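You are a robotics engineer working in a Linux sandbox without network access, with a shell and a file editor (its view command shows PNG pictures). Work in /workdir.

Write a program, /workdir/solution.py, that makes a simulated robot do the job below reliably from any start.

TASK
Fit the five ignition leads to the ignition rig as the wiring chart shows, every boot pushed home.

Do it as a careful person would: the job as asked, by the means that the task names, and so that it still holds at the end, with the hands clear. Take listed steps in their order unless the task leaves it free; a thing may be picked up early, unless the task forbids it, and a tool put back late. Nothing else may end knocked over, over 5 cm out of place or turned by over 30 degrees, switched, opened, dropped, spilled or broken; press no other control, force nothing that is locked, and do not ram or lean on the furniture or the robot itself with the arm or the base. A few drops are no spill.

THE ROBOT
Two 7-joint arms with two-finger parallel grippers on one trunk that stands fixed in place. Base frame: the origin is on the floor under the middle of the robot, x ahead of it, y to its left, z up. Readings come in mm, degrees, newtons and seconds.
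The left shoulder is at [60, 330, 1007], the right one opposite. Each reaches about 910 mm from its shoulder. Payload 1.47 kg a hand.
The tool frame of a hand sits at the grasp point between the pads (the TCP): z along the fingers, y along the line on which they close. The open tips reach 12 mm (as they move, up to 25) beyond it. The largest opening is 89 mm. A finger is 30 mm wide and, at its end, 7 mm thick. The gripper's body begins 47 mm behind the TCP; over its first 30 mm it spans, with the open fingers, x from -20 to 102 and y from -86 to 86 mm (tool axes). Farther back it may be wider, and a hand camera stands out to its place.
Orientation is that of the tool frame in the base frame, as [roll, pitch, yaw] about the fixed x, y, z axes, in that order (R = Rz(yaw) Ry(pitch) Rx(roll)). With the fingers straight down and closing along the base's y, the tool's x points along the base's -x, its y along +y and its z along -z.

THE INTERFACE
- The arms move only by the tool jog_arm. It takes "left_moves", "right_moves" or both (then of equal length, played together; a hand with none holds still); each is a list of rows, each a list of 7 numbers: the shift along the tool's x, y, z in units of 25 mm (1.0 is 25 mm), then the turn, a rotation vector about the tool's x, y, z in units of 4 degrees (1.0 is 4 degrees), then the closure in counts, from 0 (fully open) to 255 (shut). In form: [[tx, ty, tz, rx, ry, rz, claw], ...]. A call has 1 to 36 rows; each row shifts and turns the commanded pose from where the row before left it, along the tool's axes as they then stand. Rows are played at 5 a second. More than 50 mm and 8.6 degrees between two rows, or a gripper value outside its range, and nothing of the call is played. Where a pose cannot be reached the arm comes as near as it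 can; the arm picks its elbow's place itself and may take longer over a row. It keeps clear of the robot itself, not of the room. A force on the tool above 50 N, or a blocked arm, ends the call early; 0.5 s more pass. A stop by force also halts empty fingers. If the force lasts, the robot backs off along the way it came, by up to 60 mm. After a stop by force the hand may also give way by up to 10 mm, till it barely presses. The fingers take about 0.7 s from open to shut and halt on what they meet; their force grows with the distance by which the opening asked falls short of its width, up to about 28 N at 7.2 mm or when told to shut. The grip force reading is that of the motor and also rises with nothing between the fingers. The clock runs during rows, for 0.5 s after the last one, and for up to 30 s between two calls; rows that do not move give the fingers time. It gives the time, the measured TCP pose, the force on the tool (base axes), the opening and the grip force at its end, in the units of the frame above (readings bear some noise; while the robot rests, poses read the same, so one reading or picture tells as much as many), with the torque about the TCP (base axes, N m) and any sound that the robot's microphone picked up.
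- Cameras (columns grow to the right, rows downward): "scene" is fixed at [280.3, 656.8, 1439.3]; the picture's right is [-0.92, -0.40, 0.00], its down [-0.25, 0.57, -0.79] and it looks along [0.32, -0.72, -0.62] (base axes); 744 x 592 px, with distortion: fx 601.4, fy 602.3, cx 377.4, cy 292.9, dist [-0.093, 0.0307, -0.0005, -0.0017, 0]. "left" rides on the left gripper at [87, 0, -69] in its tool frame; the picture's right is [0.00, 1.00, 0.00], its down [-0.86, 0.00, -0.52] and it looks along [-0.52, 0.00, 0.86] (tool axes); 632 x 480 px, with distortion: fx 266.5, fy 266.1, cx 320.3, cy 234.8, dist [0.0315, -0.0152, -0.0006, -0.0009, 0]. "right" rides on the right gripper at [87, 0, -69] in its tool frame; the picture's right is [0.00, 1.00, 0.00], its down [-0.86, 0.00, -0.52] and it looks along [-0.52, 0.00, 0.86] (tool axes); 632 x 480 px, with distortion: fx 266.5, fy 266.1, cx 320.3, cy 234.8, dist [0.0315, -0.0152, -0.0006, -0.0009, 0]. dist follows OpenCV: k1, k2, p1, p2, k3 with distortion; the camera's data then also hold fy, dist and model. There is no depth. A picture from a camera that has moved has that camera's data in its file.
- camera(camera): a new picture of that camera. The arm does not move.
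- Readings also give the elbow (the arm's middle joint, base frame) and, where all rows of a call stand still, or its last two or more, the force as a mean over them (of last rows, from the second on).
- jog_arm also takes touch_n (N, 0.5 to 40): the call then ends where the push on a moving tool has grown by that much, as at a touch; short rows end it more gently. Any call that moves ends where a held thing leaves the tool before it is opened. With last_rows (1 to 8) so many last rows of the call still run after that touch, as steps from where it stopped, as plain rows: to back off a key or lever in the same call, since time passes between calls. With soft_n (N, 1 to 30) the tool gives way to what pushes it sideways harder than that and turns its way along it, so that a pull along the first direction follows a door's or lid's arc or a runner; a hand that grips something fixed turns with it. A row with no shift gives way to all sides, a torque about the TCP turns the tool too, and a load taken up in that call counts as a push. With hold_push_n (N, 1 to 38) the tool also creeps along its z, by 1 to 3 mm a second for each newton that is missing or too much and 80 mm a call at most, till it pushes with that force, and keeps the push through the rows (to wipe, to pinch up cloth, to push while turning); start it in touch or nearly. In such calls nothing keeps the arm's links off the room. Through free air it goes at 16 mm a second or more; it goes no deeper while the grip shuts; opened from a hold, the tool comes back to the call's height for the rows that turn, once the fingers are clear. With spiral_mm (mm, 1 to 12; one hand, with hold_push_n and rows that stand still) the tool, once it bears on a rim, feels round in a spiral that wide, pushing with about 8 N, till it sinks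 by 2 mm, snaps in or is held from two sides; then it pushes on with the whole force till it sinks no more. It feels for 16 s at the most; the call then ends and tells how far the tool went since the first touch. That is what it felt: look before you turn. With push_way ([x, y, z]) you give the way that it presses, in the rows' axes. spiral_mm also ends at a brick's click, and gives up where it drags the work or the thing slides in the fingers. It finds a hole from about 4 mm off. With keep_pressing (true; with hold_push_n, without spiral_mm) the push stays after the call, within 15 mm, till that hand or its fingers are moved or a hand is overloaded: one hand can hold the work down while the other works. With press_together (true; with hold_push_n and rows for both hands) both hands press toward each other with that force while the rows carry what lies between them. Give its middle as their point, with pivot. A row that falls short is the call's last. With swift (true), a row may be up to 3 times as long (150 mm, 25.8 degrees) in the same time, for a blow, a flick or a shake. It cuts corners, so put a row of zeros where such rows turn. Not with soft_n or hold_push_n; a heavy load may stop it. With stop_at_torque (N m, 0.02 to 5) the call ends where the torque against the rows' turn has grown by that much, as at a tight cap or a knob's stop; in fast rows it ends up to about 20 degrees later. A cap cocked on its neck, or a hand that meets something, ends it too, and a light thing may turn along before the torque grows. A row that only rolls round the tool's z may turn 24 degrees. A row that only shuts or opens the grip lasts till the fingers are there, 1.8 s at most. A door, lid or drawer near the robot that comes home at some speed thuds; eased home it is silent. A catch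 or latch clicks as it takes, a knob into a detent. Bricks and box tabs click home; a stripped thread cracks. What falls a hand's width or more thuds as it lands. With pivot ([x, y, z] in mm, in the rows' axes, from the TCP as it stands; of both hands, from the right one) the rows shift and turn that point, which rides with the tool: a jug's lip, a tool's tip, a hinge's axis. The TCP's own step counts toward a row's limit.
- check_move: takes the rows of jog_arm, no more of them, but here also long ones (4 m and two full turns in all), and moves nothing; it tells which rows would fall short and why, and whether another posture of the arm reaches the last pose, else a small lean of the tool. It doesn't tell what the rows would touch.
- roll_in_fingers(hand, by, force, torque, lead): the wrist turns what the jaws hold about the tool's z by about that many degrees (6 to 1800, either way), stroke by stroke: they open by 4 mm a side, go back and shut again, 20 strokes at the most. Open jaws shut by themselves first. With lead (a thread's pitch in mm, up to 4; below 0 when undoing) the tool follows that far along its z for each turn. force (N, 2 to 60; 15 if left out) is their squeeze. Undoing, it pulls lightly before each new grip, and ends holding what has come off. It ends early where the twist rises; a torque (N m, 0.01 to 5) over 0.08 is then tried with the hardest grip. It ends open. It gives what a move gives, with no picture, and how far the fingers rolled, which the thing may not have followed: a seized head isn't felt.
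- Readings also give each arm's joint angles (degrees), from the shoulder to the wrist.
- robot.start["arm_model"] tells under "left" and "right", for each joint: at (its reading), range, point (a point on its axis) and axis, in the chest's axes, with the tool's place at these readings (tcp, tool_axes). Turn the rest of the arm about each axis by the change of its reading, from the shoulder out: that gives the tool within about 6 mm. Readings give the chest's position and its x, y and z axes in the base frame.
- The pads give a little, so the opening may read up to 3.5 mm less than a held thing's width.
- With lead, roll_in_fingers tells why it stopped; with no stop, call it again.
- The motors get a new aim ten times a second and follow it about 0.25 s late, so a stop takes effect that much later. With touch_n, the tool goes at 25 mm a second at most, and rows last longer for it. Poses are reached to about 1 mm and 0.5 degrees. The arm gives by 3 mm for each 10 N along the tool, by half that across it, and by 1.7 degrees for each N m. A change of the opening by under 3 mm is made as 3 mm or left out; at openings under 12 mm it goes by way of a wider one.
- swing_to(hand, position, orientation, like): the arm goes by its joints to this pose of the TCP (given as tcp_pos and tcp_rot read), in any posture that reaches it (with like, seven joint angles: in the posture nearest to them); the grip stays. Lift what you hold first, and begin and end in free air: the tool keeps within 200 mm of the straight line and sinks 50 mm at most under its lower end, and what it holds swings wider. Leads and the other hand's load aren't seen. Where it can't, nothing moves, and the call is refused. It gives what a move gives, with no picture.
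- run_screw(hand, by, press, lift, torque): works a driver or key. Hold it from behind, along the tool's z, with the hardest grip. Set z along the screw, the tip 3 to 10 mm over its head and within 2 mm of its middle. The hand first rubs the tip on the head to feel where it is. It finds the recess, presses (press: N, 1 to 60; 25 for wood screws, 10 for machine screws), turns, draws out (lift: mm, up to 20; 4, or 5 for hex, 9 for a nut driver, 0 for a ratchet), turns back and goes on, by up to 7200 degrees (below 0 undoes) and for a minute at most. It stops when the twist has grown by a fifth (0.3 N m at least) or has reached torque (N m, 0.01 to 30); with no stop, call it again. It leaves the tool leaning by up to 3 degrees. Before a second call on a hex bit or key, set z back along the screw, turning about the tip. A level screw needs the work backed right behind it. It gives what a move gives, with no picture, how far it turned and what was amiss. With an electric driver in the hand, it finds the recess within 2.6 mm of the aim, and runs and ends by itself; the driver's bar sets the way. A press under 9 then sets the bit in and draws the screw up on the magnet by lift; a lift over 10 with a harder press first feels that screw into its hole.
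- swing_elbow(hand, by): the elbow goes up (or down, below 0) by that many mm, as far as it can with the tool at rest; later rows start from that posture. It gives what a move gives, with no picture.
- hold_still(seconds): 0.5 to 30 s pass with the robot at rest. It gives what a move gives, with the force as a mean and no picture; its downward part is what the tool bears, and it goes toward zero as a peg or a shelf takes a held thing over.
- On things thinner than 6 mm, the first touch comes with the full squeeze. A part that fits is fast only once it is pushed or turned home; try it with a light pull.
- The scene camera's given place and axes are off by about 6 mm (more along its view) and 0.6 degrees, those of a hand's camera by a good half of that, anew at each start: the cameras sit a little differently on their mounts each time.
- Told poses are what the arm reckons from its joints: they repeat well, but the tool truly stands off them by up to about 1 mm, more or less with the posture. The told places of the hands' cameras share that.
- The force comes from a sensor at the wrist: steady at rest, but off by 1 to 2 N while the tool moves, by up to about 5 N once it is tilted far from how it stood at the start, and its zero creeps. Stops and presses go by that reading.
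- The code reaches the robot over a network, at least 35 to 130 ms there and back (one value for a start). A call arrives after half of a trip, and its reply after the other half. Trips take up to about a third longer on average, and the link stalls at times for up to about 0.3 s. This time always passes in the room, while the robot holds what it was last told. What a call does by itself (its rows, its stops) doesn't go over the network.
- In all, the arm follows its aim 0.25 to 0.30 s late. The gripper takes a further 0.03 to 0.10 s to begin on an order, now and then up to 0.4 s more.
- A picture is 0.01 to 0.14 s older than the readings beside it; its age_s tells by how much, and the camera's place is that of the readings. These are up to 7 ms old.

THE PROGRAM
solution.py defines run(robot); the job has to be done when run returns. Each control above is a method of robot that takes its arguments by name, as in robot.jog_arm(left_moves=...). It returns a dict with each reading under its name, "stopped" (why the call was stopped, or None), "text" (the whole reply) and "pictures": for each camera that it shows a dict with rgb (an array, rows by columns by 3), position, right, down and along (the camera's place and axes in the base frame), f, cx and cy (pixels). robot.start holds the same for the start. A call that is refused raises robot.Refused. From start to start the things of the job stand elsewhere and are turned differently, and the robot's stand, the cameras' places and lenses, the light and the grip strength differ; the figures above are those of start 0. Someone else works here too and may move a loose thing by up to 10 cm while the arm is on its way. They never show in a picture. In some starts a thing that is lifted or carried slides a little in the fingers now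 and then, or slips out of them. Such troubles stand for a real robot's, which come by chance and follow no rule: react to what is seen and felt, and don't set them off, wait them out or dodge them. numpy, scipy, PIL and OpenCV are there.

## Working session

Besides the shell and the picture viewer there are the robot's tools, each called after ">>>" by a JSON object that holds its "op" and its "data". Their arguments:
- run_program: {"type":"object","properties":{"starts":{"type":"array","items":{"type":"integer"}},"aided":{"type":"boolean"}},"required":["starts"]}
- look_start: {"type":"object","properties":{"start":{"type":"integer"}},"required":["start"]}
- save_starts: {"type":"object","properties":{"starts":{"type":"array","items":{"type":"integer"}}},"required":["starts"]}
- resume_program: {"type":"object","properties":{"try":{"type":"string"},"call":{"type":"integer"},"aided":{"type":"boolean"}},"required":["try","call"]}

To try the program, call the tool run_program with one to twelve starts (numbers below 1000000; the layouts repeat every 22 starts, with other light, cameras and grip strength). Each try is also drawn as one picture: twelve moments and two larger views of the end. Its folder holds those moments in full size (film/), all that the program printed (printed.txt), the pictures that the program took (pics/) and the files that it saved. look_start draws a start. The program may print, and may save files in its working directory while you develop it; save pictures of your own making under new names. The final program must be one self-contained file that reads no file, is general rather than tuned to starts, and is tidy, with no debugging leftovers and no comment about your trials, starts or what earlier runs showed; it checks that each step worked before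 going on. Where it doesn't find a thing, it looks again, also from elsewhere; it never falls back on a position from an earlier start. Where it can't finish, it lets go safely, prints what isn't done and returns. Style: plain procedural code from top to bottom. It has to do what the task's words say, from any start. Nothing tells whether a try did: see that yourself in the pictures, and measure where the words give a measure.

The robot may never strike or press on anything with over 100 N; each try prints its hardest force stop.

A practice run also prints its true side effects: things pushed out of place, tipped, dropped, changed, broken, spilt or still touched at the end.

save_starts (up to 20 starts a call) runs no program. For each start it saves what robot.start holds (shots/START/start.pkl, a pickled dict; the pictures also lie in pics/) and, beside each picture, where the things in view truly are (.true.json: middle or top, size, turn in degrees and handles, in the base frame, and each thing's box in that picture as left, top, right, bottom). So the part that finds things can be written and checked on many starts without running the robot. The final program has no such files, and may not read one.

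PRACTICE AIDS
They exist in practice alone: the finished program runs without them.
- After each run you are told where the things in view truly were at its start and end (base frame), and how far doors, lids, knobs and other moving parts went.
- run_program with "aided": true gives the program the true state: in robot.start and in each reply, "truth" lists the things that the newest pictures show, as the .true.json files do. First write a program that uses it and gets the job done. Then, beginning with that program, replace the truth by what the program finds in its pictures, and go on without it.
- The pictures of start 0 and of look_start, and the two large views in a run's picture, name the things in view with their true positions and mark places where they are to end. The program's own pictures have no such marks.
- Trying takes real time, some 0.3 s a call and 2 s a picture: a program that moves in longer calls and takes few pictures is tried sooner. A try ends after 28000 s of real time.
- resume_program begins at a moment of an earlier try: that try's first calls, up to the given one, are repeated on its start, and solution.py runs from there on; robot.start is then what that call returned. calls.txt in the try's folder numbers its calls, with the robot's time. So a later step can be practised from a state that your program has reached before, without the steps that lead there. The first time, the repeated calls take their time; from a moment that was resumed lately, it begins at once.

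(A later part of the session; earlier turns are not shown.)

```bash
cd /workdir && sed -n 1,520p solution.py
```

```text
"""Fit the five ignition leads to the ignition rig as its wiring chart shows.

Lengths are in mm and angles in degrees. A pose is a pair (place, axes). Unless said otherwise, all is in the
rig's frame: its origin is the mouth of the distributor's middle tower, x points into the rig, y left and z up.
"""
import contextlib
import itertools
from collections import Counter
from types import SimpleNamespace

import cv2
import numpy as np
from scipy.optimize import least_squares, linear_sum_assignment, minimize
from scipy.spatial.transform import Rotation

AHEAD, LEFT, UP = np.eye(3)

# The robot.
HANDS = ("left", "right")
SIDE = {"left": 1.0, "right": -1.0}
OTHER = {"left": "right", "right": "left"}
CAMERA_MOUNT = np.array([87.0, 0.0, -69.0])
CAMERA_AXIS = np.array([-0.518, 0.0, 0.855])
FULL_OPENING = 88.8
FINGER_LENGTH, RIB_START = 25.0, 11.0
SHOULDER = np.array([60.0, 330.0, 1007.0])
EASY_JOINTS = [0.0, 15.0, 0.0, 100.0, 0.0, 80.0, -165.0]
WRIST_BEHIND, WRIST_OFFSET, WRIST_REACH = 247.0, 76.0, 649.0

# The middle of the region in which the rig is looked for, in the base frame.
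SEARCH_MIDDLE = np.array([640.0, -65.0, 798.0])

# The rig: where the sockets lie along its front, and how far the bench is below them.
SOCKETS = {"1": 325.0, "2": 265.0, "3": 205.0, "4": 145.0, "A": 60.0, "B": 30.0,
           "middle": 0.0, "C": -30.0, "D": -60.0, "coil": -140.0}
RED_SOCKETS = set("1234ABCD")
CAP_CENTRE = np.array([54.0, 0.0, 20.0])
BENCH = -59.2
CHART_CENTRE, CHART_LEAN = np.array([260.0, 100.0, 75.0]), 22.0
CARRY_HEIGHT = 45.0
FRONT_EDGE = -290.0
OPEN_BENCH = np.array([-160.0, -250.0, BENCH])

# Boxes round the rig's base plate and distributor, its cylinder head, and its coil.
RIG_BOXES = [([0, -180, -60], [140, 385, -52]), ([0, -72, -60], [140, 72, 28]),
             ([0, 115, -60], [140, 355, 26]), ([20, 115, -60], [140, 355, 54]),
             ([0, -151, -60], [15, -129, 11]), ([15, -161, -60], [23, -119, 21]), ([23, -167, -60], [140, -113, 28])]

# How far to the left of a socket's middle and above it a boot is aimed, in turn, until it goes in.
AIMS = [(0.0, 0.0), (0.0, 1.8), (0.0, -1.8), (1.6, 0.9), (-1.6, 0.9), (1.6, -0.9), (-1.6, -0.9),
        (0.0, 3.8), (0.0, -3.8)]

# The leads: the radii of a boot and its terminal, how much too high it is best aimed, and where its parts lie along it.
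LONG = SimpleNamespace(radius=9.0, terminal=4.8, sag=0.8, tip=33.0, front=13.5, rear=-29.0, tail=-41.5, grip=-11.0)
SHORT = SimpleNamespace(radius=8.0, terminal=3.4, sag=0.0, tip=22.5, front=10.0, rear=-19.0, tail=-31.0, grip=-10.0)
CABLE = SimpleNamespace(radius=3.5, grip=0.0)
CABLE_LENGTH = {"red": 470.0, "blue": 279.0}
SPAN = {"red": 538.0, "blue": 337.0}
LANDINGS = {"red": (310.0, -85.0), "blue": (-115.0, -455.0)}

# Colours, against the bench's grey: hue, its tolerance and the least saturation.
COLOURS = {"brown": (35.0, 17.0, 0.28), "brass": (85.0, 27.0, 0.3),
           "red": (3.0, 15.0, 0.5), "blue": (222.0, 25.0, 0.35)}
BROWN, BRASS, RED, BLUE = range(4)
CHANNEL, SHINE, GLOSS = {"red": RED, "blue": BLUE}, {"red": 4, "blue": 6}, {"red": 5, "blue": 7}

# The map of the bench has cells of 1 mm.
MAP_X, MAP_Y = np.arange(-310.0, 110.0), np.arange(-540.0, 600.0)
MAP_HEIGHT = BENCH + 7.0
PATH_STEP = 4.0

# When to give up: after so many steps in all, or so many setbacks in a row.
MOST_STEPS, MOST_SETBACKS = 50, 12


class Setback(Exception):
    """A step did not work, but another try may."""


class Stuck(Exception):
    """The job cannot be carried on."""


# ---------------------------------------------------------------- geometry

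def length(v):
    return np.linalg.norm(v, axis=-1)


def unit(v):
    return v / np.maximum(length(v), 1e-9)[..., None]


def wrap(angle):
    return (angle + 180.0) % 360.0 - 180.0


def ramp(value, low, high):
    return np.clip((value - low) / (high - low), 0.0, 1.0)


def grid(xs, ys, zs):
    return np.stack(np.meshgrid(xs, ys, zs, indexing="ij"), -1).squeeze()


def direction(heading, pitch=0.0):
    h, p = np.broadcast_arrays(np.radians(heading), np.radians(pitch))
    return np.stack([np.cos(h) * np.cos(p), np.sin(h) * np.cos(p), np.sin(p)], -1)


def heading_of(v):
    return np.degrees(np.arctan2(v[..., 1], v[..., 0]))


def turn_about_z(angle):
    return Rotation.from_euler("z", angle, degrees=True).as_matrix()


def tool_axes(heading, lean=0.0, roll=0.0):
    """Fingers down with the camera behind them, leaned forward and rolled to the right about the heading."""
    return Rotation.from_euler("ZXY", [heading, roll, -lean], degrees=True).as_matrix() @ np.diag([-1.0, 1.0, -1.0])


def tool_angles(hand, axes):
    """Heading, lean and roll of these axes, with the heading in the range that this hand's wrist can turn through."""
    heading, roll, lean = Rotation.from_matrix(axes @ np.diag([-1.0, 1.0, -1.0])).as_euler("ZXY", degrees=True)
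    return np.array([160.0 * SIDE[hand] + wrap(heading - 160.0 * SIDE[hand]), -lean, roll])


def angle_between(axes, other):
    return float(np.degrees(Rotation.from_matrix(axes.T @ other).magnitude()))


def compose(frame, pose):
    """A pose that is given in a frame, as seen from outside that frame."""
    return frame[0] + frame[1] @ pose[0], frame[1] @ pose[1]


def relative(frame, pose):
    """A pose as seen from a frame."""
    return frame[1].T @ (pose[0] - frame[0]), frame[1].T @ pose[1]


def shifted(pose, shift):
    return pose[0] + shift, pose[1]


def mouth(socket):
    return SOCKETS[socket] * LEFT


# ---------------------------------------------------------------- pictures

def view_of(picture, error, rig):
    """A picture with its camera's pose in the rig's frame, corrected by the camera's mounting error."""
    told = np.asarray(picture["position"]), np.stack([picture["right"], picture["down"], picture["along"]], 1)
    place, axes = relative(rig, compose(told, (error[:3], Rotation.from_rotvec(error[3:], degrees=True).as_matrix())))
    return SimpleNamespace(rgb=picture["rgb"], place=place, axes=axes, focal=np.array([picture["f"], picture["fy"]]),
                           centre=np.array([picture["cx"], picture["cy"]]), dist=np.asarray(picture["dist"], float))


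def project(view, points):
    """Pixels of points; those behind or far beside the camera land outside the picture."""
    q = (points - view.place) @ view.axes
    depth = np.maximum(q[..., 2], 1.0)
    x, y = np.clip(q[..., 0] / depth, -1.6, 1.6), np.clip(q[..., 1] / depth, -1.3, 1.3)
    k1, k2, p1, p2, _ = view.dist
    r2 = x * x + y * y
    gain = 1 + k1 * r2 + k2 * r2 * r2
    u = x * gain + 2 * p1 * x * y + p2 * (r2 + 2 * x * x)
    v = y * gain + p1 * (r2 + 2 * y * y) + 2 * p2 * x * y
    return np.stack([u, v], -1) * view.focal + view.centre


def in_picture(view, points, margin=0.0):
    pixels = project(view, points)
    return np.all((pixels >= margin) & (pixels <= np.array(view.rgb.shape[1::-1]) - 1 - margin), -1)


def sample(image, pixels):
    """Values of an image at a two-dimensional array of pixels."""
    return cv2.remap(image, pixels.astype(np.float32), None, cv2.INTER_LINEAR)


def blurred(image, sigma):
    return cv2.GaussianBlur(image.astype(np.float32), (0, 0), sigma)


def bench_colour(view):
    """The colour of the bench's grey top in this picture."""
    points = grid(np.arange(-270.0, 0.0, 4.0), np.arange(-460.0, 520.0, 4.0), [BENCH])
    colours = sample(view.rgb, project(view, points)).reshape(-1, 3).astype(np.float32)
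    colours = colours[colours.min(1) > np.maximum(40.0, 0.7 * colours.max(1))]
    return np.median(colours, 0) if len(colours) > 30 else np.full(3, 160.0, np.float32)


def colour_shares(rgb, grey):
    """How far each pixel shows each of the COLOURS, and the shine and whitish gloss on a cable, from 0 to 1."""
    red, green, blue = np.moveaxis(np.log(blurred(rgb, 0.6) / grey + 0.03), -1, 0)
    hue, saturation = np.degrees(np.arctan2(green - blue, red - green)), np.hypot(green - blue, red - green)
    shares = [ramp(tolerance - np.abs(wrap(hue - middle)), -4.0, 4.0) * ramp(saturation, least - 0.15, least + 0.15)
              for middle, tolerance, least in COLOURS.values()]
    for own, cable in ((1.0 * rgb[..., 0], shares[RED]), (1.0 * rgb[..., 2], shares[BLUE])):
        for lit in (own * ramp(cable, 0.3, 0.8), (own + rgb[..., 1]) * ramp(blurred(cable, 0.8), 0.75, 0.95)):
            shares.append(ramp(lit / np.maximum(cv2.dilate(lit, np.ones((9, 9))), 40.0), 0.7, 0.97))
    return np.dstack(shares).astype(np.float32)


# ---------------------------------------------------------------- seeing the rig

def find_cap(view):
    """Where the rig's origin lies, judged by the distributor's round orange cap; None if that is not in view."""
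    points = grid(np.arange(-240.0, 260.0, 3.0), np.arange(-340.0, 360.0, 3.0), [CAP_CENTRE[2]])
    red, green, blue = np.moveaxis(sample(view.rgb, project(view, points)) / bench_colour(view), -1, 0)
    orange = (red > 1.3 * green) & (red < 3.3 * green) & (red > 0.55) & (green < 1.9 * blue)
    x, y = np.mgrid[-63:64:3, -63:64:3]
    cap, around = np.hypot(x, y) < 38, (np.hypot(x, y) > 48) & (np.hypot(x, y) < 63) & (x > -10)
    score = cv2.filter2D(orange.astype(np.float32), -1, (cap / cap.sum() - around / around.sum()).astype(np.float32))
    return points[np.unravel_index(score.argmax(), score.shape)] - CAP_CENTRE if score.max() > 0.5 else None


def ring_match(view, socket, reach, cell):
    """How well the light ring round a socket's mouth fits at shifts (y, z) of up to reach."""
    inner, outer = (6.1, 7.4) if socket.isdigit() else (4.0, 5.2)
    half, shifts = int((outer + 2.0) / cell), int(reach / cell)
    radius = np.hypot(*np.mgrid[-half:half + 1, -half:half + 1]) * cell
    disc = (radius < outer + 2.0).astype(np.float32)
    pattern = blurred(np.select([radius < inner, radius < outer], [0.1, 1.0], 0.2), 0.6 / cell)
    pattern = disc * (pattern - np.average(pattern, weights=disc))
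    span = np.arange(-half - shifts, half + shifts + 1) * cell
    patch = sample(view.rgb, project(view, grid([0.0], SOCKETS[socket] + span, span)))
    grey = np.sqrt(patch[..., 1].astype(np.float32) + 5.0)
    product, total, squares = (cv2.matchTemplate(image, kernel, cv2.TM_CCORR) for image, kernel in
                               ((grey, pattern / np.linalg.norm(pattern)), (grey, disc), (grey * grey, disc)))
    return product / np.sqrt(np.maximum(squares - total * total / disc.sum(), 0.02 * disc.sum()))


def best_shift(match, cell):
    peak = np.array(np.unravel_index(match.argmax(), match.shape))
    return np.r_[0.0, (peak - (len(match) - 1) / 2) * cell]


def find_rings(picture, error, rig, depths, headings=(0.0,)):
    """Pixels of the socket rings in a picture, and the rig's pose as this picture alone suggests it."""
    sockets = [s for s in SOCKETS if in_picture(view_of(picture, error, rig), mouth(s), 25)]
    if not sockets:
        return {}, rig
    best, best_rig = -1.0, rig
    for depth, heading in itertools.product(depths, headings):
        trial = compose(rig, (depth * AHEAD, turn_about_z(heading)))
        view = view_of(picture, error, trial)
        total = sum(np.maximum(cv2.dilate(ring_match(view, s, 22.0, 0.6), np.ones((3, 3))), 0) ** 3 for s in sockets)
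        if total.max() > best:
            best, best_rig = total.max(), compose(trial, (best_shift(total, 0.6), np.eye(3)))
    view, rings = view_of(picture, error, best_rig), {}
    for socket in sockets:
        match = ring_match(view, socket, 3.0, 0.2)
        if match.max() > 0.72 and np.abs(best_shift(match, 0.2)).max() < 2.9:
            rings[socket] = project(view, mouth(socket) + best_shift(match, 0.2))
    return rings, best_rig


def adjust(job, sightings):
    """Fit the rig's pose and the cameras' mounting errors to the rings seen. Gives the usual miss in pixels."""
    spread = np.tile([4.0, 4.0, 6.0, 0.4, 0.4, 0.4], 2)

    def misses(x):
        rows = []
        for hand, picture, rings in sightings:
            view = view_of(picture, x[4:10] if hand == "left" else x[10:], (x[:3], turn_about_z(x[3])))
            rows += [project(view, mouth(s)) - pixel for s, pixel in rings.items()]
        return np.r_[np.ravel(rows) / 0.5, x[4:] / spread]

    start = np.r_[job.rig[0], heading_of(job.rig[1] @ AHEAD), job.camera_error["left"], job.camera_error["right"]]
    fit = least_squares(misses, start, loss="soft_l1", f_scale=1.5)
    job.rig = fit.x[:3], turn_about_z(fit.x[3])
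    job.camera_error = {"left": fit.x[4:10], "right": fit.x[10:]}
    return 0.5 * float(np.median(np.abs(fit.fun[:-12])))


def kind_for(socket):
    return LONG if socket.isdigit() else SHORT


def standing_out(views, socket):
    """How far the boot in a socket stands out beyond home, judged by where its cable begins; None if there is none."""
    kind, view = kind_for(socket), min(views, key=lambda view: length(view.place - mouth(socket)))
    outs = np.arange(-8.0, 20.0, 0.25)
    top = mouth(socket) + CABLE.radius * unit((view.place - mouth(socket)) * [0.0, 1.0, 1.0])
    line = project(view, top + grid(kind.tail - kind.front - outs, [-1.5, 0.0, 1.5], [0.0]))
    colours, shares = sample(view.rgb, line).mean(1), sample(view.shares, line).mean(1)
    change = length(colours - colours[:12].mean(0))
    edge = np.argmax(change > 0.5 * change.max())
    back = mouth(socket) + grid(np.arange(-28.0, -15.0), np.arange(-6.0, 7.0), [4.0])
    body = sample(view.shares, project(view, back))
    cable = shares[edge:edge + 30, RED if socket in RED_SOCKETS else BLUE]
    return outs[edge] if body[..., BROWN].mean() + shares[:12, BROWN].mean() + cable.mean() > 1.3 else None


def level_stretches(view, heading):
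    """The ends (left, right) of the level red lines on a chart that stands behind the rig, turned by heading."""
    cell = 0.5
    sheet = grid([0.0], np.arange(380.0, -380.0, -cell), np.arange(80.0, -170.0, -cell)).transpose(1, 0, 2)
    axes = Rotation.from_euler("ZY", [heading, CHART_LEAN], degrees=True).as_matrix()
    colours = blurred(sample(view.rgb, project(view, CHART_CENTRE + sheet @ axes.T)), 1.0) + 1.0
    paper = cv2.morphologyEx(colours, cv2.MORPH_CLOSE, np.ones((21, 1)))
    red, green, _ = np.moveaxis(colours / paper, -1, 0)
    ink = (paper[..., 2] > 0.65 * np.percentile(paper[..., 2], 85)) & (green < 0.8) & (red > 1.25 * green)
    level = cv2.morphologyEx(ink.astype(np.uint8), cv2.MORPH_OPEN, np.ones((1, 17)))
    level = cv2.morphologyEx(level, cv2.MORPH_CLOSE, np.ones((1, 29)))
    return [(x * cell, (x + width) * cell) for x, y, width, height, _ in cv2.connectedComponentsWithStats(level)[2][1:]
            if width * cell > 45 and height < 10 + 0.08 * width and ink[y:y + height, x:x + width].any(0).mean() > 0.85]


def wiring_in(view):
    """The pairs (tower, cylinder) that the chart's red wires join, or None if they cannot be made out.

    Each wire drops from a cylinder, runs level and rises to a tower. The chart is drawn to scale, so the ends
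    of the level stretches have to be spaced like the sockets.
    """
    places = np.array([SOCKETS[socket] for socket in "1234ABCD"])
    for heading in (0.0, 7.0, -7.0, 14.0, -14.0):
        wires = level_stretches(view, heading)
        if len(wires) != 4:
            continue
        ends = np.sort(np.ravel(wires))
        miss = np.abs(np.polyval(np.polyfit(ends, places, 1), ends) - places).max()
        pairs = ["1234ABCD"[np.sum(ends < right)] + "1234ABCD"[np.sum(ends < left)] for left, right in wires]
        if miss < 9.0 and all(tower.isalpha() and cylinder.isdigit() for tower, cylinder in pairs):
            return sorted(map(tuple, pairs))
    return None


# ---------------------------------------------------------------- seeing the leads

def bench_map(views):
    """The colour shares on the bench as seen from above, each cell from the camera that is nearest over it."""
    points = grid(MAP_X, MAP_Y, [MAP_HEIGHT])
    shares, nearest = np.zeros(points.shape[:2] + (8,), np.float32), np.full(points.shape[:2], np.inf)
    for view in views:
        distance = np.where(in_picture(view, points, 2), length(points - view.place), np.inf)
        shares[distance < nearest] = sample(view.shares, project(view, points))[distance < nearest]
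        nearest = np.minimum(distance, nearest)
    return shares


def cells_of(points):
    """Row and column of points on the map of the bench."""
    return (np.clip(np.rint(points[..., 0] - MAP_X[0]), 0, len(MAP_X) - 1).astype(int),
            np.clip(np.rint(points[..., 1] - MAP_Y[0]), 0, len(MAP_Y) - 1).astype(int))


def patch_mean(image, centres, headings, alongs, acrosses):
    """The mean of a map over points that are laid out along and across each heading from its centre."""
    offsets = grid(alongs, acrosses, [0.0]).reshape(-1, 3)
    points = (centres[..., None, :] + offsets[:, :1] * direction(headings)[..., None, :]
              + offsets[:, 1:2] * direction(headings + 90.0)[..., None, :])
    return image[cells_of(points)].mean(-1)


def boot_scores(shares, kind, centres, headings):
    """How much the map looks like a boot of this kind at each place, up to about 1."""
    brown, cable = shares[..., BROWN], shares[..., RED] + shares[..., BLUE]
    body = np.linspace(kind.rear + 2, kind.front - 2, 7)
    nose = np.linspace(kind.front + 3, kind.front + 10, 3)
    neck = np.linspace(kind.tail + 2, kind.rear - 5, 2)
    brass = patch_mean(shares[..., BRASS], centres, headings, nose, [-1.5, 1.5])
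    return (0.55 * patch_mean(brown, centres, headings, body, np.linspace(2.5 - kind.radius, kind.radius - 2.5, 3))
            + 0.12 * patch_mean(brown, centres, headings, neck, [-1.5, 1.5])
            + 0.18 * patch_mean(cable, centres, headings, kind.tail - np.array([3.0, 6.0, 10.0]), [-1.0, 1.0])
            + 0.15 * (brass if kind == SHORT else 1.0 - 2.0 * brass)
            - 0.25 * patch_mean(brown, centres, headings, nose, [-4.0, 0.0, 4.0])
            - 0.15 * patch_mean(brown, centres, headings, neck, [-7.5, 7.5])
            - 0.3 * patch_mean(brown, centres, headings, body, [-kind.radius - 2.5, kind.radius + 2.5]))


def colour_behind(shares, boot):
    """The colour of a boot's cable. Blue counts for more, as red cables cross it more often than the other way."""
    red, blue = (patch_mean(shares[..., channel], tail_of(boot), boot.heading + np.arange(-10.0, 11.0, 5.0),
                            -np.arange(2.0, 32.0), [-1.0, 1.0]).max() for channel in (RED, BLUE))
    return "blue" if 1.5 * blue > red else "red"


def find_boots(shares):
    """The loose boots on a map of the bench."""
    points = grid(MAP_X, MAP_Y, [MAP_HEIGHT])
    solid = (cv2.blur(shares[..., BROWN], (9, 9)) > 0.4) & (cv2.blur(shares[..., BROWN], (51, 51)) < 0.7)
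    solid &= (points[..., 0] < 5.0) | (points[..., 1] < -190.0) | (points[..., 1] > 395.0)
    centres, headings = points[::2, ::2][solid[::2, ::2]], np.arange(-180.0, 180.0, 6.0)
    scores = np.array([[boot_scores(shares, kind, centres, np.full(len(centres), heading)) for heading in headings]
                       for kind in (LONG, SHORT)])
    boots = []
    while scores.size and scores.max() > 0.62:
        kind, heading, centre = np.unravel_index(scores.argmax(), scores.shape)
        boot = SimpleNamespace(kind=(LONG, SHORT)[kind], centre=centres[centre].copy(),
                               heading=headings[heading], pitch=0.0)
        boot.centre[2] = BENCH + boot.kind.radius
        boot.colour = colour_behind(shares, boot)
        boots.append(boot)
        along, across, _ = ((centres - boot.centre) @ turn_about_z(boot.heading)).T
        scores[..., (along > boot.kind.tail) & (along < boot.kind.tip) & (np.abs(across) < 11)] = 0.0
    return boots


def point_on(boot, along):
    return boot.centre + along * direction(boot.heading, boot.pitch)


def tail_of(boot):
    return point_on(boot, boot.kind.tail)


def trace_cable(shares, boot, other=None):
    """Follow a boot's cable along its shine, to the other boot if one is given. Gives the best way's cost and path."""
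    wanted, own = CABLE_LENGTH[boot.colour], shares[..., CHANNEL[boot.colour]]
    covered = np.clip(blurred(shares[..., :4].sum(-1), 1.3) - own, 0.0, 1.0)
    toll = 0.8 - 0.4 * own - 0.4 * shares[..., SHINE[boot.colour]] - 0.55 * covered
    bends = np.array([0.0, -3.5, 3.5, -8.0, 8.0, -14.0, 14.0])
    paths = tail_of(boot) + np.arange(-2.0, 3.0)[:, None, None] * direction(boot.heading + 90.0)
    headings, costs, ways = np.full(5, boot.heading + 180.0), np.zeros(5), []
    for count in range(1, int(wanted / PATH_STEP) + (10 if other else 1)):
        headings = (headings[:, None] + bends).ravel()
        ends = np.repeat(paths[:, -1], len(bends), 0) + PATH_STEP * direction(headings)
        costs = (costs[:, None] + (bends / 25.0) ** 2).ravel() + toll[cells_of(ends)]
        lacking = distances(ends, tail_of(other)[None]) + count * PATH_STEP - wanted if other else 0.0
        order = np.argsort(costs + (np.maximum(lacking, 0.0) / 10.0) ** 2)
        states = np.c_[ends[:, :2] / 2.0, headings / 10.0].round() @ [1e6, 1e3, 1.0]
        best = order[np.sort(np.unique(states[order], return_index=True)[1])[:1000]]
        paths = np.concatenate([paths[best // len(bends)], ends[best, None]], 1)
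        headings, costs = headings[best], costs[best]
        if other:
            totals = costs + ((count * PATH_STEP - wanted) / 8.0) ** 2
            totals += (length(paths[:, -1] - tail_of(other)) / 5.0) ** 2 + (wrap(headings - other.heading) / 25.0) ** 2
            ways.append((totals.min(), paths[totals.argmin()].copy()))
    return min(ways, key=lambda way: way[0], default=(costs[0], paths[0]))


def pair_up(shares, lefts, rights):
    """Group boots into leads, each with its ends by their side and the path of its cable from left to right."""
    ways = [[trace_cable(shares, left, right) for right in rights] for left in lefts]
    costs = np.array([[min(cost, 40.0) for cost, _ in row] for row in ways]).reshape(len(lefts), len(rights))
    pairs = [(row, column) for row, column in zip(*linear_sum_assignment(costs)) if costs[row, column] < 40.0]
    leads = [SimpleNamespace(colour=lefts[row].colour, ends={"left": lefts[row], "right": rights[column]},
                             path=ways[row][column][1]) for row, column in pairs]
    for side, ends, paired in (("left", lefts, [row for row, _ in pairs]),
                               ("right", rights, [column for _, column in pairs])):
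        leads += [SimpleNamespace(colour=boot.colour, ends={side: boot},
                                  path=trace_cable(shares, boot)[1][::int(SIDE[side])])
                  for index, boot in enumerate(ends) if index not in paired]
    return leads


def find_leads(shares, boots):
    """The leads that these boots belong to. If the one blue lead is seen whole, all other boots are on red ones."""
    blue = [boot for boot in boots if boot.colour == "blue" and boot.kind == SHORT]
    blue.sort(key=lambda boot: -boot.centre[1])
    split = 1 if len(blue) > 1 else sum(boot.heading > 0.0 for boot in blue)
    leads = pair_up(shares, blue[:split], blue[split:])
    if leads and len(leads[0].ends) == 2:
        del leads[1:]
        for boot in boots:
            boot.colour = "blue" if any(boot is end for end in leads[0].ends.values()) else "red"
    longs, shorts = ([boot for boot in boots if boot.colour == "red" and boot.kind == kind] for kind in (LONG, SHORT))
    return pair_up(shares, longs, shorts) + leads


def points_of(lead):
    """Points all along a lead, its boots included."""
    boots = [point_on(boot, np.arange(boot.kind.tail, boot.kind.tip, PATH_STEP)[:, None])
             for boot in lead.ends.values()]
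    return np.vstack([lead.path] + boots)


def distances(points, others):
    """How far each point lies from the nearest of the others, as seen from above."""
    return length(points[:, None, :2] - others[None, :, :2]).min(1)


def shaded_length(shares, lead, other):
    """How much of a lead's cable is hidden or dull next to another lead."""
    light = blurred(shares[..., SHINE[lead.colour]] + shares[..., GLOSS[lead.colour]], 1.0)[cells_of(lead.path)]
    dull = ramp(1.0 - light / max(np.percentile(light, 60), 0.1), 0.1, 0.3)
    return PATH_STEP * np.sum(dull * (distances(lead.path, points_of(other)) < 13.0))


def leads_above(shares, lead, leads):
    """About how many of the leads lie across this one: of two that cross, the lower is the more shaded."""
    return sum(ramp(shaded_length(shares, lead, other) - shaded_length(shares, other, lead), 1.0, 12.0)
               for other in leads)


def outline(view, boot):
    """Points just inside and just outside the outline of a boot's brown rubber, as this view sees it."""
    kind, axis = boot.kind, direction(boot.heading, boot.pitch)
    across = unit(np.cross(axis, view.place - boot.centre))
    facing = np.cross(across, axis)
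    sides = [(along, kind.radius - 0.5) for along in np.linspace(kind.rear + 2, kind.front - 2, 8)]
    sides += [(kind.tail + 2.5, 4.0), (kind.tail + 6.0, 4.3)]
    arcs = [(kind.front, kind.radius - 0.5, angle, 1.0) for angle in np.radians([-50, -33, -17, 0, 17, 33, 50])]
    arcs += [(kind.tail, CABLE.radius, angle, -1.0) for angle in np.radians([-40, -20, 0, 20, 40])]
    rows = [(along * axis + sign * radius * across, sign * across) for along, radius in sides for sign in (-1, 1)]
    rows += [(along * axis + radius * (np.cos(angle) * facing + np.sin(angle) * across), sign * axis)
             for along, radius, angle, sign in arcs]
    points, normals = map(np.array, zip(*rows))
    return boot.centre + np.stack([points - 1.2 * normals, points + 1.2 * normals])


def refine_boot(views, boot):
    """The boot's pose that fits its outline best in all these views, with the quality of that fit up to 1."""
    def placed(x):
        return SimpleNamespace(kind=boot.kind, colour=boot.colour, centre=boot.centre + x[:3],
                               heading=boot.heading + 2.0 * x[3], pitch=boot.pitch + 2.0 * x[4])

    def misfit(x, images):
        total = 0.0
        for view, image in zip(views, images):
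            inside, outside = sample(image, project(view, outline(view, placed(x))))
            total += np.mean(inside - outside) / len(views)
        return 0.0005 * (x[2] ** 2 + x[4] ** 2) - total
```

>>> {"op": "run_program", "data": {"starts": [500027,500028,500029,500030,500031,500032,500033,500034,500035,500036,500037]}}

```text
start 500027: the program ran to its end; ended at 829 s after 487 calls; force stops 0; side effects: none; picture: runs/059_start500027/film.png
truly, at the start (base frame, mm): plug lead middle [472.0, 15.0, 744.0]; long boot middle [465.0, 288.0, 748.0], turned 1.0 degrees; short boot middle [474.0, -249.0, 747.0], turned 1.0 degrees; plug lead middle [583.0, 107.0, 746.0]; long boot middle [634.0, 375.0, 748.0], turned -11.0 degrees; short boot middle [503.0, -144.0, 748.0], turned -30.0 degrees; plug lead middle [548.0, 40.0, 744.0]; long boot middle [548.0, 314.0, 748.0], turned -1.0 degrees; short boot middle [557.0, -224.0, 747.0], turned 5.0 degrees; plug lead middle [607.0, -72.0, 744.0]; long boot middle [636.0, 200.0, 748.0], turned -7.0 degrees; short boot middle [574.0, -334.0, 747.0], turned -7.0 degrees; coil lead middle [666.0, -54.0, 744.0]; short boot middle [650.0, 114.0, 747.0], turned 5.0 degrees; short boot middle [679.0, -222.0, 747.0], turned 5.0 degrees
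truly, at the end (base frame, mm): plug lead middle [590.0, -14.0, 781.0]; long boot middle [707.0, 150.0, 798.0], turned -88.0 degrees; short boot middle [710.0, -175.0, 798.0], turned 92.0 degrees; plug lead middle [570.0, -59.0, 769.0]; long boot middle [706.0, 30.0, 798.0], turned -89.0 degrees; short boot middle [710.0, -146.0, 798.0], turned 94.0 degrees; plug lead middle [577.0, 75.0, 779.0]; long boot middle [706.0, 210.0, 798.0], turned -87.0 degrees; short boot middle [710.0, -55.0, 798.0], turned 93.0 degrees; plug lead middle [570.0, 0.0, 771.0]; long boot middle [707.0, 90.0, 798.0], turned -88.0 degrees; short boot middle [710.0, -85.0, 798.0], turned 90.0 degrees; coil lead middle [621.0, -186.0, 792.0]; short boot middle [710.0, -115.0, 798.0], turned -88.0 degrees; short boot middle [710.0, -255.0, 798.0], turned 87.0 degrees; box of valve collets middle [630.0, -620.0, 756.0], turned -90.0 degrees
Trying again, as a finger came down on something.
All five leads are fitted.

start 500028: the program ran to its end; ended at 717 s after 446 calls; force stops 0; side effects: none; picture: runs/059_start500028/film.png
truly, at the start (base frame, mm): plug lead middle [448.0, 185.0, 746.0]; long boot middle [435.0, 459.0, 748.0], turned 0.0 degrees; short boot middle [493.0, -73.0, 754.0], turned 19.0 degrees; plug lead middle [449.0, 97.0, 744.0]; long boot middle [470.0, 370.0, 748.0], turned -4.0 degrees; short boot middle [425.0, -166.0, 747.0], turned -3.0 degrees; plug lead middle [501.0, 51.0, 744.0]; long boot middle [522.0, 324.0, 748.0], turned -5.0 degrees; short boot middle [476.0, -212.0, 747.0], turned -5.0 degrees; plug lead middle [625.0, 52.0, 744.0]; long boot middle [603.0, 325.0, 748.0], turned 4.0 degrees; short boot middle [641.0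, -211.0, 747.0], turned 4.0 degrees; coil lead middle [581.0, -35.0, 744.0]; short boot middle [593.0, 133.0, 747.0], turned -5.0 degrees; short boot middle [565.0, -203.0, 747.0], turned -5.0 degrees
truly, at the end (base frame, mm): plug lead middle [520.0, 149.0, 770.0]; long boot middle [656.0, 240.0, 798.0], turned -88.0 degrees; short boot middle [660.0, 65.0, 798.0], turned 92.0 degrees; plug lead middle [527.0, 225.0, 780.0]; long boot middle [657.0, 360.0, 798.0], turned -88.0 degrees; short boot middle [660.0, 95.0, 798.0], turned 97.0 degrees; plug lead middle [539.0, 137.0, 781.0]; long boot middle [656.0, 300.0, 798.0], turned -88.0 degrees; short boot middle [660.0, -25.0, 798.0], turned 91.0 degrees; plug lead middle [526.0, 80.0, 768.0]; long boot middle [656.0, 180.0, 798.0], turned -88.0 degrees; short boot middle [660.0, 4.0, 798.0], turned 94.0 degrees; coil lead middle [570.0, -34.0, 795.0]; short boot middle [659.0, 35.0, 798.0], turned -91.0 degrees; short boot middle [660.0, -105.0, 798.0], turned -91.0 degrees; box of valve collets middle [580.0, -470.0, 756.0], turned -90.0 degrees
All five leads are fitted.

start 500029: the program ran to its end; ended at 946 s after 535 calls; force stops 0; side effects: none; picture: runs/059_start500029/film.png
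truly, at the start (base frame, mm): plug lead middle [340.0, 14.0, 744.0]; long boot middle [326.0, 288.0, 748.0], turned 3.0 degrees; short boot middle [349.0, -249.0, 747.0], turned 5.0 degrees; plug lead middle [371.0, 109.0, 744.0]; long boot middle [375.0, 383.0, 748.0], turned -3.0 degrees; short boot middle [386.0, -153.0, 747.0], turned 9.0 degrees; plug lead middle [537.0, 222.0, 746.0]; long boot middle [568.0, 493.0, 748.0], turned -3.0 degrees; short boot middle [478.0, -35.0, 748.0], turned -19.0 degrees; plug lead middle [476.0, 55.0, 744.0]; long boot middle [509.0, 327.0, 748.0], turned -7.0 degrees; short boot middle [439.0, -206.0, 747.0], turned -7.0 degrees; coil lead middle [537.0, 67.0, 745.0]; short boot middle [466.0, 216.0, 749.0], turned 29.0 degrees; short boot middle [562.0, -98.0, 747.0], turned 1.0 degrees
truly, at the end (base frame, mm): plug lead middle [440.0, 137.0, 781.0]; long boot middle [556.0, 300.0, 798.0], turned -88.0 degrees; short boot middle [560.0, -25.0, 798.0], turned 91.0 degrees; plug lead middle [420.0, 151.0, 771.0]; long boot middle [556.0, 240.0, 798.0], turned -90.0 degrees; short boot middle [560.0, 65.0, 798.0], turned 91.0 degrees; plug lead middle [423.0, 98.0, 769.0]; long boot middle [557.0, 180.0, 798.0], turned -90.0 degrees; short boot middle [560.0, 4.0, 798.0], turned 101.0 degrees; plug lead middle [428.0, 223.0, 778.0]; long boot middle [556.0, 360.0, 798.0], turned -87.0 degrees; short boot middle [560.0, 95.0, 798.0], turned 92.0 degrees; coil lead middle [470.0, -34.0, 795.0]; short boot middle [560.0, 35.0, 798.0], turned -90.0 degrees; short boot middle [560.0, -105.0, 798.0], turned -91.0 degrees; box of valve collets middle [480.0, -470.0, 756.0], turned -90.0 degrees
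Trying again, as socket 4 is out of reach with this grip.
All five leads are fitted.

start 500030: the program ran to its end; ended at 799 s after 484 calls; force stops 0; side effects: none; picture: runs/059_start500030/film.png
truly, at the start (base frame, mm): plug lead middle [421.0, 110.0, 744.0]; long boot middle [412.0, 384.0, 748.0], turned 1.0 degrees; short boot middle [424.0, -154.0, 747.0], turned 1.0 degrees; plug lead middle [564.0, 47.0, 748.0]; long boot middle [587.0, 321.0, 748.0], turned -5.0 degrees; short boot middle [527.0, -214.0, 748.0], turned 171.0 degrees; plug lead middle [556.0, 236.0, 745.0]; long boot middle [484.0, 499.0, 748.0], turned 9.0 degrees; short boot middle [644.0, -12.0, 748.0], turned 13.0 degrees; plug lead middle [530.0, 157.0, 746.0]; long boot middle [562.0, 429.0, 749.0], turned -12.0 degrees; short boot middle [508.0, -105.0, 747.0], turned -1.0 degrees; coil lead middle [619.0, 62.0, 744.0]; short boot middle [620.0, 231.0, 747.0], turned 0.0 degrees; short boot middle [610.0, -106.0, 747.0], turned -3.0 degrees
truly, at the end (base frame, mm): plug lead middle [519.0, 150.0, 773.0]; long boot middle [657.0, 240.0, 798.0], turned -90.0 degrees; short boot middle [660.0, 65.0, 798.0], turned 93.0 degrees; plug lead middle [526.0, 225.0, 780.0]; long boot middle [657.0, 360.0, 798.0], turned -92.0 degrees; short boot middle [660.0, 95.0, 798.0], turned -90.0 degrees; plug lead middle [542.0, 137.0, 772.0]; long boot middle [657.0, 300.0, 798.0], turned -87.0 degrees; short boot middle [660.0, -25.0, 797.0], turned 94.0 degrees; plug lead middle [521.0, 90.0, 770.0]; long boot middle [657.0, 180.0, 798.0], turned -89.0 degrees; short boot middle [660.0, 4.0, 798.0], turned 93.0 degrees; coil lead middle [571.0, -36.0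, 791.0]; short boot middle [660.0, 35.0, 798.0], turned -89.0 degrees; short boot middle [660.0, -105.0, 798.0], turned 89.0 degrees; box of valve collets middle [580.0, -470.0, 756.0], turned -90.0 degrees
Trying again, as the lead slipped out of the right hand.
All five leads are fitted.

start 500031: the program ran to its end; ended at 685 s after 424 calls; force stops 0; side effects: none; picture: runs/059_start500031/film.png
truly, at the start (base frame, mm): plug lead middle [389.0, 36.0, 746.0]; long boot middle [362.0, 309.0, 748.0], turned 3.0 degrees; short boot middle [441.0, -222.0, 753.0], turned 21.0 degrees; plug lead middle [405.0, -32.0, 744.0]; long boot middle [426.0, 241.0, 748.0], turned -5.0 degrees; short boot middle [367.0, -293.0, 747.0], turned -11.0 degrees; plug lead middle [485.0, -54.0, 748.0]; long boot middle [541.0, 214.0, 749.0], turned -17.0 degrees; short boot middle [427.0, -311.0, 747.0], turned 166.0 degrees; plug lead middle [493.0, 16.0, 745.0]; long boot middle [500.0, 289.0, 749.0], turned -2.0 degrees; short boot middle [499.0, -246.0, 748.0], turned 8.0 degrees; coil lead middle [551.0, -94.0, 744.0]; short boot middle [558.0, 74.0, 747.0], turned -3.0 degrees; short boot middle [540.0, -262.0, 747.0], turned -3.0 degrees
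truly, at the end (base frame, mm): plug lead middle [488.0, 37.0, 773.0]; long boot middle [607.0, 80.0, 798.0], turned -91.0 degrees; short boot middle [610.0, -95.0, 797.0], turned 97.0 degrees; plug lead middle [478.0, 124.0, 779.0]; long boot middle [607.0, 260.0, 798.0], turned -88.0 degrees; short boot middle [610.0, -5.0, 797.0], turned 94.0 degrees; plug lead middle [492.0, 39.0, 772.0]; long boot middle [606.0, 200.0, 797.0], turned -90.0 degrees; short boot middle [610.0, -125.0, 798.0], turned -92.0 degrees; plug lead middle [500.0, 85.0, 771.0]; long boot middle [607.0, 140.0, 798.0], turned -89.0 degrees; short boot middle [610.0, -35.0, 797.0], turned 91.0 degrees; coil lead middle [521.0, -136.0, 792.0]; short boot middle [610.0, -65.0, 798.0], turned -89.0 degrees; short boot middle [610.0, -205.0, 798.0], turned 92.0 degrees; box of valve collets middle [530.0, -570.0, 756.0], turned -90.0 degrees
All five leads are fitted.

start 500032: the program ran to its end; ended at 848 s after 488 calls; force stops 0; side effects: none; picture: runs/059_start500032/film.png
truly, at the start (base frame, mm): plug lead middle [459.0, 143.0, 744.0]; long boot middle [475.0, 417.0, 748.0], turned -4.0 degrees; short boot middle [440.0, -120.0, 747.0], turned -4.0 degrees; plug lead middle [521.0, -97.0, 746.0]; long boot middle [483.0, 174.0, 748.0], turned 3.0 degrees; short boot middle [574.0, -355.0, 747.0], turned 13.0 degrees; plug lead middle [514.0, -1.0, 748.0]; long boot middle [494.0, 270.0, 748.0], turned 11.0 degrees; short boot middle [495.0, -264.0, 748.0], turned 175.0 degrees; plug lead middle [624.0, -63.0, 744.0]; long boot middle [618.0, 211.0, 748.0], turned 1.0 degrees; short boot middle [624.0, -327.0, 747.0], turned 1.0 degrees; coil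 lead middle [587.0, -65.0, 744.0]; short boot middle [579.0, 103.0, 747.0], turned 2.0 degrees; short boot middle [592.0, -234.0, 747.0], turned 2.0 degrees
truly, at the end (base frame, mm): plug lead middle [518.0, 50.0, 777.0]; long boot middle [657.0, 140.0, 798.0], turned -89.0 degrees; short boot middle [660.0, -35.0, 798.0], turned 90.0 degrees; plug lead middle [540.0, 37.0, 779.0]; long boot middle [657.0, 200.0, 798.0], turned -87.0 degrees; short boot middle [660.0, -125.0, 798.0], turned 91.0 degrees; plug lead middle [525.0, 125.0, 782.0]; long boot middle [656.0, 260.0, 798.0], turned -92.0 degrees; short boot middle [660.0, -5.0, 797.0], turned -90.0 degrees; plug lead middle [522.0, -5.0, 768.0]; long boot middle [657.0, 80.0, 798.0], turned -88.0 degrees; short boot middle [660.0, -96.0, 798.0], turned 94.0 degrees; coil lead middle [570.0, -134.0, 796.0]; short boot middle [660.0, -65.0, 798.0], turned -93.0 degrees; short boot middle [660.0, -205.0, 798.0], turned -89.0 degrees; box of valve collets middle [580.0, -570.0, 756.0], turned -90.0 degrees
All five leads are fitted.

start 500033: the program ran to its end; ended at 781 s after 453 calls; force stops 0; side effects: none; picture: runs/059_start500033/film.png
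truly, at the start (base frame, mm): plug lead middle [438.0, 24.0, 744.0]; long boot middle [428.0, 298.0, 748.0], turned 1.0 degrees; short boot middle [441.0, -240.0, 747.0], turned 1.0 degrees; plug lead middle [541.0, -61.0, 744.0]; long boot middle [578.0, 210.0, 755.0], turned -6.0 degrees; short boot middle [526.0, -324.0, 747.0], turned -1.0 degrees; plug lead middle [638.0, 89.0, 771.0]; long boot middle [635.0, 356.0, 748.0], turned 174.0 degrees; short boot middle [714.0, -153.0, 814.0], turned 25.0 degrees; plug lead middle [579.0, 86.0, 744.0]; long boot middle [571.0, 359.0, 748.0], turned -2.0 degrees; short boot middle [565.0, -176.0, 747.0], turned -9.0 degrees; coil lead middle [603.0, -137.0, 744.0]; short boot middle [597.0, 31.0, 748.0], turned 3.0 degrees; short boot middle [612.0, -306.0, 747.0], turned 4.0 degrees
truly, at the end (base frame, mm): plug lead middle [528.0, 125.0, 780.0]; long boot middle [657.0, 260.0, 798.0], turned -89.0 degrees; short boot middle [660.0, -5.0, 798.0], turned 93.0 degrees; plug lead middle [520.0, -9.0, 769.0]; long boot middle [657.0, 80.0, 798.0], turned -89.0 degrees; short boot middle [660.0, -95.0, 797.0], turned 94.0 degrees; plug lead middle [540.0, 37.0, 781.0]; long boot middle [657.0, 200.0, 798.0], turned -88.0 degrees; short boot middle [659.0, -125.0, 798.0], turned 91.0 degrees; plug lead middle [520.0, 50.0, 771.0]; long boot middle [657.0, 140.0, 798.0], turned -88.0 degrees; short boot middle [660.0, -35.0, 798.0], turned 92.0 degrees; coil lead middle [571.0, -136.0, 792.0]; short boot middle [660.0, -65.0, 798.0], turned -89.0 degrees; short boot middle [660.0, -205.0, 798.0], turned 93.0 degrees; box of valve collets middle [580.0, -570.0, 756.0], turned -90.0 degrees
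All five leads are fitted.

start 500034: the program ran to its end; ended at 836 s after 477 calls; force stops 0; side effects: none; picture: runs/059_start500034/film.png
truly, at the start (base frame, mm): plug lead middle [404.0, 91.0, 744.0]; long boot middle [428.0, 364.0, 748.0], turned -8.0 degrees; short boot middle [386.0, -172.0, 747.0], turned -4.0 degrees; plug lead middle [470.0, -114.0, 749.0]; long boot middle [380.0, 144.0, 748.0], turned -155.0 degrees; short boot middle [533.0, -370.0, 748.0], turned 3.0 degrees; plug lead middle [445.0, -20.0, 744.0]; long boot middle [448.0, 254.0, 748.0], turned 4.0 degrees; short boot middle [440.0, -283.0, 747.0], turned 5.0 degrees; plug lead middle [525.0, 10.0, 746.0]; long boot middle [502.0, 282.0, 748.0], turned 0.0 degrees; short boot middle [599.0, -241.0, 748.0], turned 13.0 degrees; coil lead middle [557.0, -69.0, 744.0]; short boot middle [535.0, 98.0, 747.0], turned 7.0 degrees; short boot middle [576.0, -236.0, 748.0], turned 8.0 degrees
truly, at the end (base frame, mm): plug lead middle [470.0, 0.0, 772.0]; long boot middle [607.0, 90.0, 798.0], turned -89.0 degrees; short boot middle [610.0, -85.0, 798.0], turned 91.0 degrees; plug lead middle [471.0, -59.0, 772.0]; long boot middle [607.0, 30.0, 798.0], turned 90.0 degrees; short boot middle [610.0, -146.0, 798.0], turned 89.0 degrees; plug lead middle [477.0, 74.0, 781.0]; long boot middle [607.0, 210.0, 798.0], turned -87.0 degrees; short boot middle [610.0, -55.0, 798.0], turned 93.0 degrees; plug lead middle [490.0, -14.0, 783.0]; long boot middle [607.0, 149.0, 798.0], turned -88.0 degrees; short boot middle [610.0, -175.0, 798.0], turned 91.0 degrees; coil lead middle [520.0, -185.0, 794.0]; short boot middle [610.0, -115.0, 798.0], turned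 -89.0 degrees; short boot middle [609.0, -255.0, 798.0], turned 88.0 degrees; box of valve collets middle [530.0, -620.0, 756.0], turned -90.0 degrees
All five leads are fitted.

start 500035: the program ran to its end; ended at 761 s after 445 calls; force stops 0; side effects: none; picture: runs/059_start500035/film.png
truly, at the start (base frame, mm): plug lead middle [476.0, 59.0, 744.0]; long boot middle [467.0, 332.0, 748.0], turned 1.0 degrees; short boot middle [480.0, -205.0, 747.0], turned 1.0 degrees; plug lead middle [561.0, -112.0, 746.0]; long boot middle [507.0, 157.0, 748.0], turned 8.0 degrees; short boot middle [598.0, -372.0, 747.0], turned 6.0 degrees; plug lead middle [543.0, 56.0, 744.0]; long boot middle [549.0, 329.0, 748.0], turned 0.0 degrees; short boot middle [501.0, -203.0, 747.0], turned -13.0 degrees; plug lead middle [604.0, -60.0, 748.0]; long boot middle [629.0, 212.0, 748.0], turned 179.0 degrees; short boot middle [533.0, -311.0, 748.0], turned -25.0 degrees; coil lead middle [640.0, -136.0, 744.0]; short boot middle [651.0, 32.0, 747.0], turned -4.0 degrees; short boot middle [626.0, -304.0, 747.0], turned -4.0 degrees
truly, at the end (base frame, mm): plug lead middle [578.0, 75.0, 779.0]; long boot middle [707.0, 210.0, 798.0], turned -88.0 degrees; short boot middle [710.0, -55.0, 798.0], turned 93.0 degrees; plug lead middle [570.0, -1.0, 771.0]; long boot middle [707.0, 90.0, 798.0], turned -88.0 degrees; short boot middle [710.0, -85.0, 798.0], turned 91.0 degrees; plug lead middle [590.0, -15.0, 781.0]; long boot middle [706.0, 150.0, 798.0], turned -88.0 degrees; short boot middle [710.0, -175.0, 798.0], turned 91.0 degrees; plug lead middle [571.0, -59.0, 769.0]; long boot middle [707.0, 30.0, 798.0], turned 88.0 degrees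; short boot middle [710.0, -146.0, 798.0], turned 92.0 degrees; coil lead middle [621.0, -186.0, 792.0]; short boot middle [710.0, -115.0, 798.0], turned -89.0 degrees; short boot middle [710.0, -255.0, 798.0], turned 91.0 degrees; box of valve collets middle [630.0, -620.0, 756.0], turned -90.0 degrees
Trying again, as the lead does not lie free.
All five leads are fitted.

start 500036: the program ran to its end; ended at 889 s after 502 calls; force stops 0; side effects: none; picture: runs/059_start500036/film.png
truly, at the start (base frame, mm): plug lead middle [381.0, -2.0, 744.0]; long boot middle [366.0, 272.0, 748.0], turned 2.0 degrees; short boot middle [389.0, -266.0, 747.0], turned 2.0 degrees; plug lead middle [444.0, -90.0, 744.0]; long boot middle [419.0, 183.0, 748.0], turned 5.0 degrees; short boot middle [479.0, -352.0, 747.0], turned 11.0 degrees; plug lead middle [493.0, 2.0, 747.0]; long boot middle [466.0, 274.0, 748.0], turned 0.0 degrees; short boot middle [562.0, -250.0, 748.0], turned 9.0 degrees; plug lead middle [565.0, 67.0, 744.0]; long boot middle [597.0, 339.0, 748.0], turned -8.0 degrees; short boot middle [513.0, -190.0, 748.0], turned -15.0 degrees; coil lead middle [531.0, -152.0, 747.0]; short boot middle [504.0, 13.0, 747.0], turned 12.0 degrees; short boot middle [534.0, -320.0, 747.0], turned -180.0 degrees
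truly, at the end (base frame, mm): plug lead middle [489.0, -13.0, 784.0]; long boot middle [607.0, 150.0, 798.0], turned -88.0 degrees; short boot middle [610.0, -175.0, 798.0], turned 91.0 degrees; plug lead middle [477.0, 74.0, 781.0]; long boot middle [606.0, 210.0, 798.0], turned -87.0 degrees; short boot middle [610.0, -55.0, 798.0], turned 93.0 degrees; plug lead middle [469.0, -1.0, 774.0]; long boot middle [606.0, 90.0, 798.0], turned 92.0 degrees; short boot middle [610.0, -85.0, 798.0], turned -88.0 degrees; plug lead middle [472.0, -45.0, 770.0]; long boot middle [607.0, 30.0, 798.0], turned -89.0 degrees; short boot middle [610.0, -146.0, 798.0], turned 95.0 degrees; coil lead middle [520.0, -186.0, 793.0]; short boot middle [610.0, -115.0, 798.0], turned -90.0 degrees; short boot middle [609.0, -255.0, 798.0], turned -92.0 degrees; box of valve collets middle [530.0, -620.0, 756.0], turned -90.0 degrees
Trying again, as a finger came down on something.
Trying again, as a finger came down on something.
Trying again, as the lead does not lie free.
All five leads are fitted.

start 500037: the program ran to its end; ended at 839 s after 485 calls; force stops 0; side effects: none; picture: runs/059_start500037/film.png
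truly, at the start (base frame, mm): plug lead middle [480.0, -14.0, 744.0]; long boot middle [532.0, 255.0, 748.0], turned -12.0 degrees; short boot middle [425.0, -272.0, 747.0], turned -12.0 degrees; plug lead middle [402.0, 174.0, 744.0]; long boot middle [388.0, 447.0, 748.0], turned 2.0 degrees; short boot middle [409.0, -90.0, 747.0], turned 2.0 degrees; plug lead middle [565.0, -7.0, 744.0]; long boot middle [587.0, 266.0, 748.0], turned -6.0 degrees; short boot middle [540.0, -269.0, 747.0], turned -5.0 degrees; plug lead middle [546.0, 136.0, 745.0]; long boot middle [581.0, 408.0, 748.0], turned -8.0 degrees; short boot middle [517.0, -126.0, 748.0], turned -13.0 degrees; coil lead middle [537.0, -30.0, 746.0]; short boot middle [606.0, 123.0, 748.0], turned -35.0 degrees; short boot middle [465.0, -182.0, 747.0], turned -25.0 degrees
truly, at the end (base frame, mm): plug lead middle [490.0, 86.0, 781.0]; long boot middle [606.0, 250.0, 798.0], turned -88.0 degrees; short boot middle [610.0, -75.0, 798.0], turned 92.0 degrees; plug lead middle [477.0, 174.0, 779.0]; long boot middle [606.0, 310.0, 798.0], turned -87.0 degrees; short boot middle [610.0, 45.0, 798.0], turned 93.0 degrees; plug lead middle [469.0, 100.0, 772.0]; long boot middle [606.0, 190.0, 798.0], turned -88.0 degrees; short boot middle [610.0, 15.0, 798.0], turned 91.0 degrees; plug lead middle [470.0, 41.0, 769.0]; long boot middle [607.0, 130.0, 798.0], turned -89.0 degrees; short boot middle [610.0, -46.0, 798.0], turned 97.0 degrees; coil lead middle [521.0, -86.0, 792.0]; short boot middle [610.0, -15.0, 798.0], turned -89.0 degrees; short boot middle [610.0, -155.0, 798.0], turned 91.0 degrees; box of valve collets middle [530.0, -520.0, 756.0], turned -90.0 degrees
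All five leads are fitted.
```

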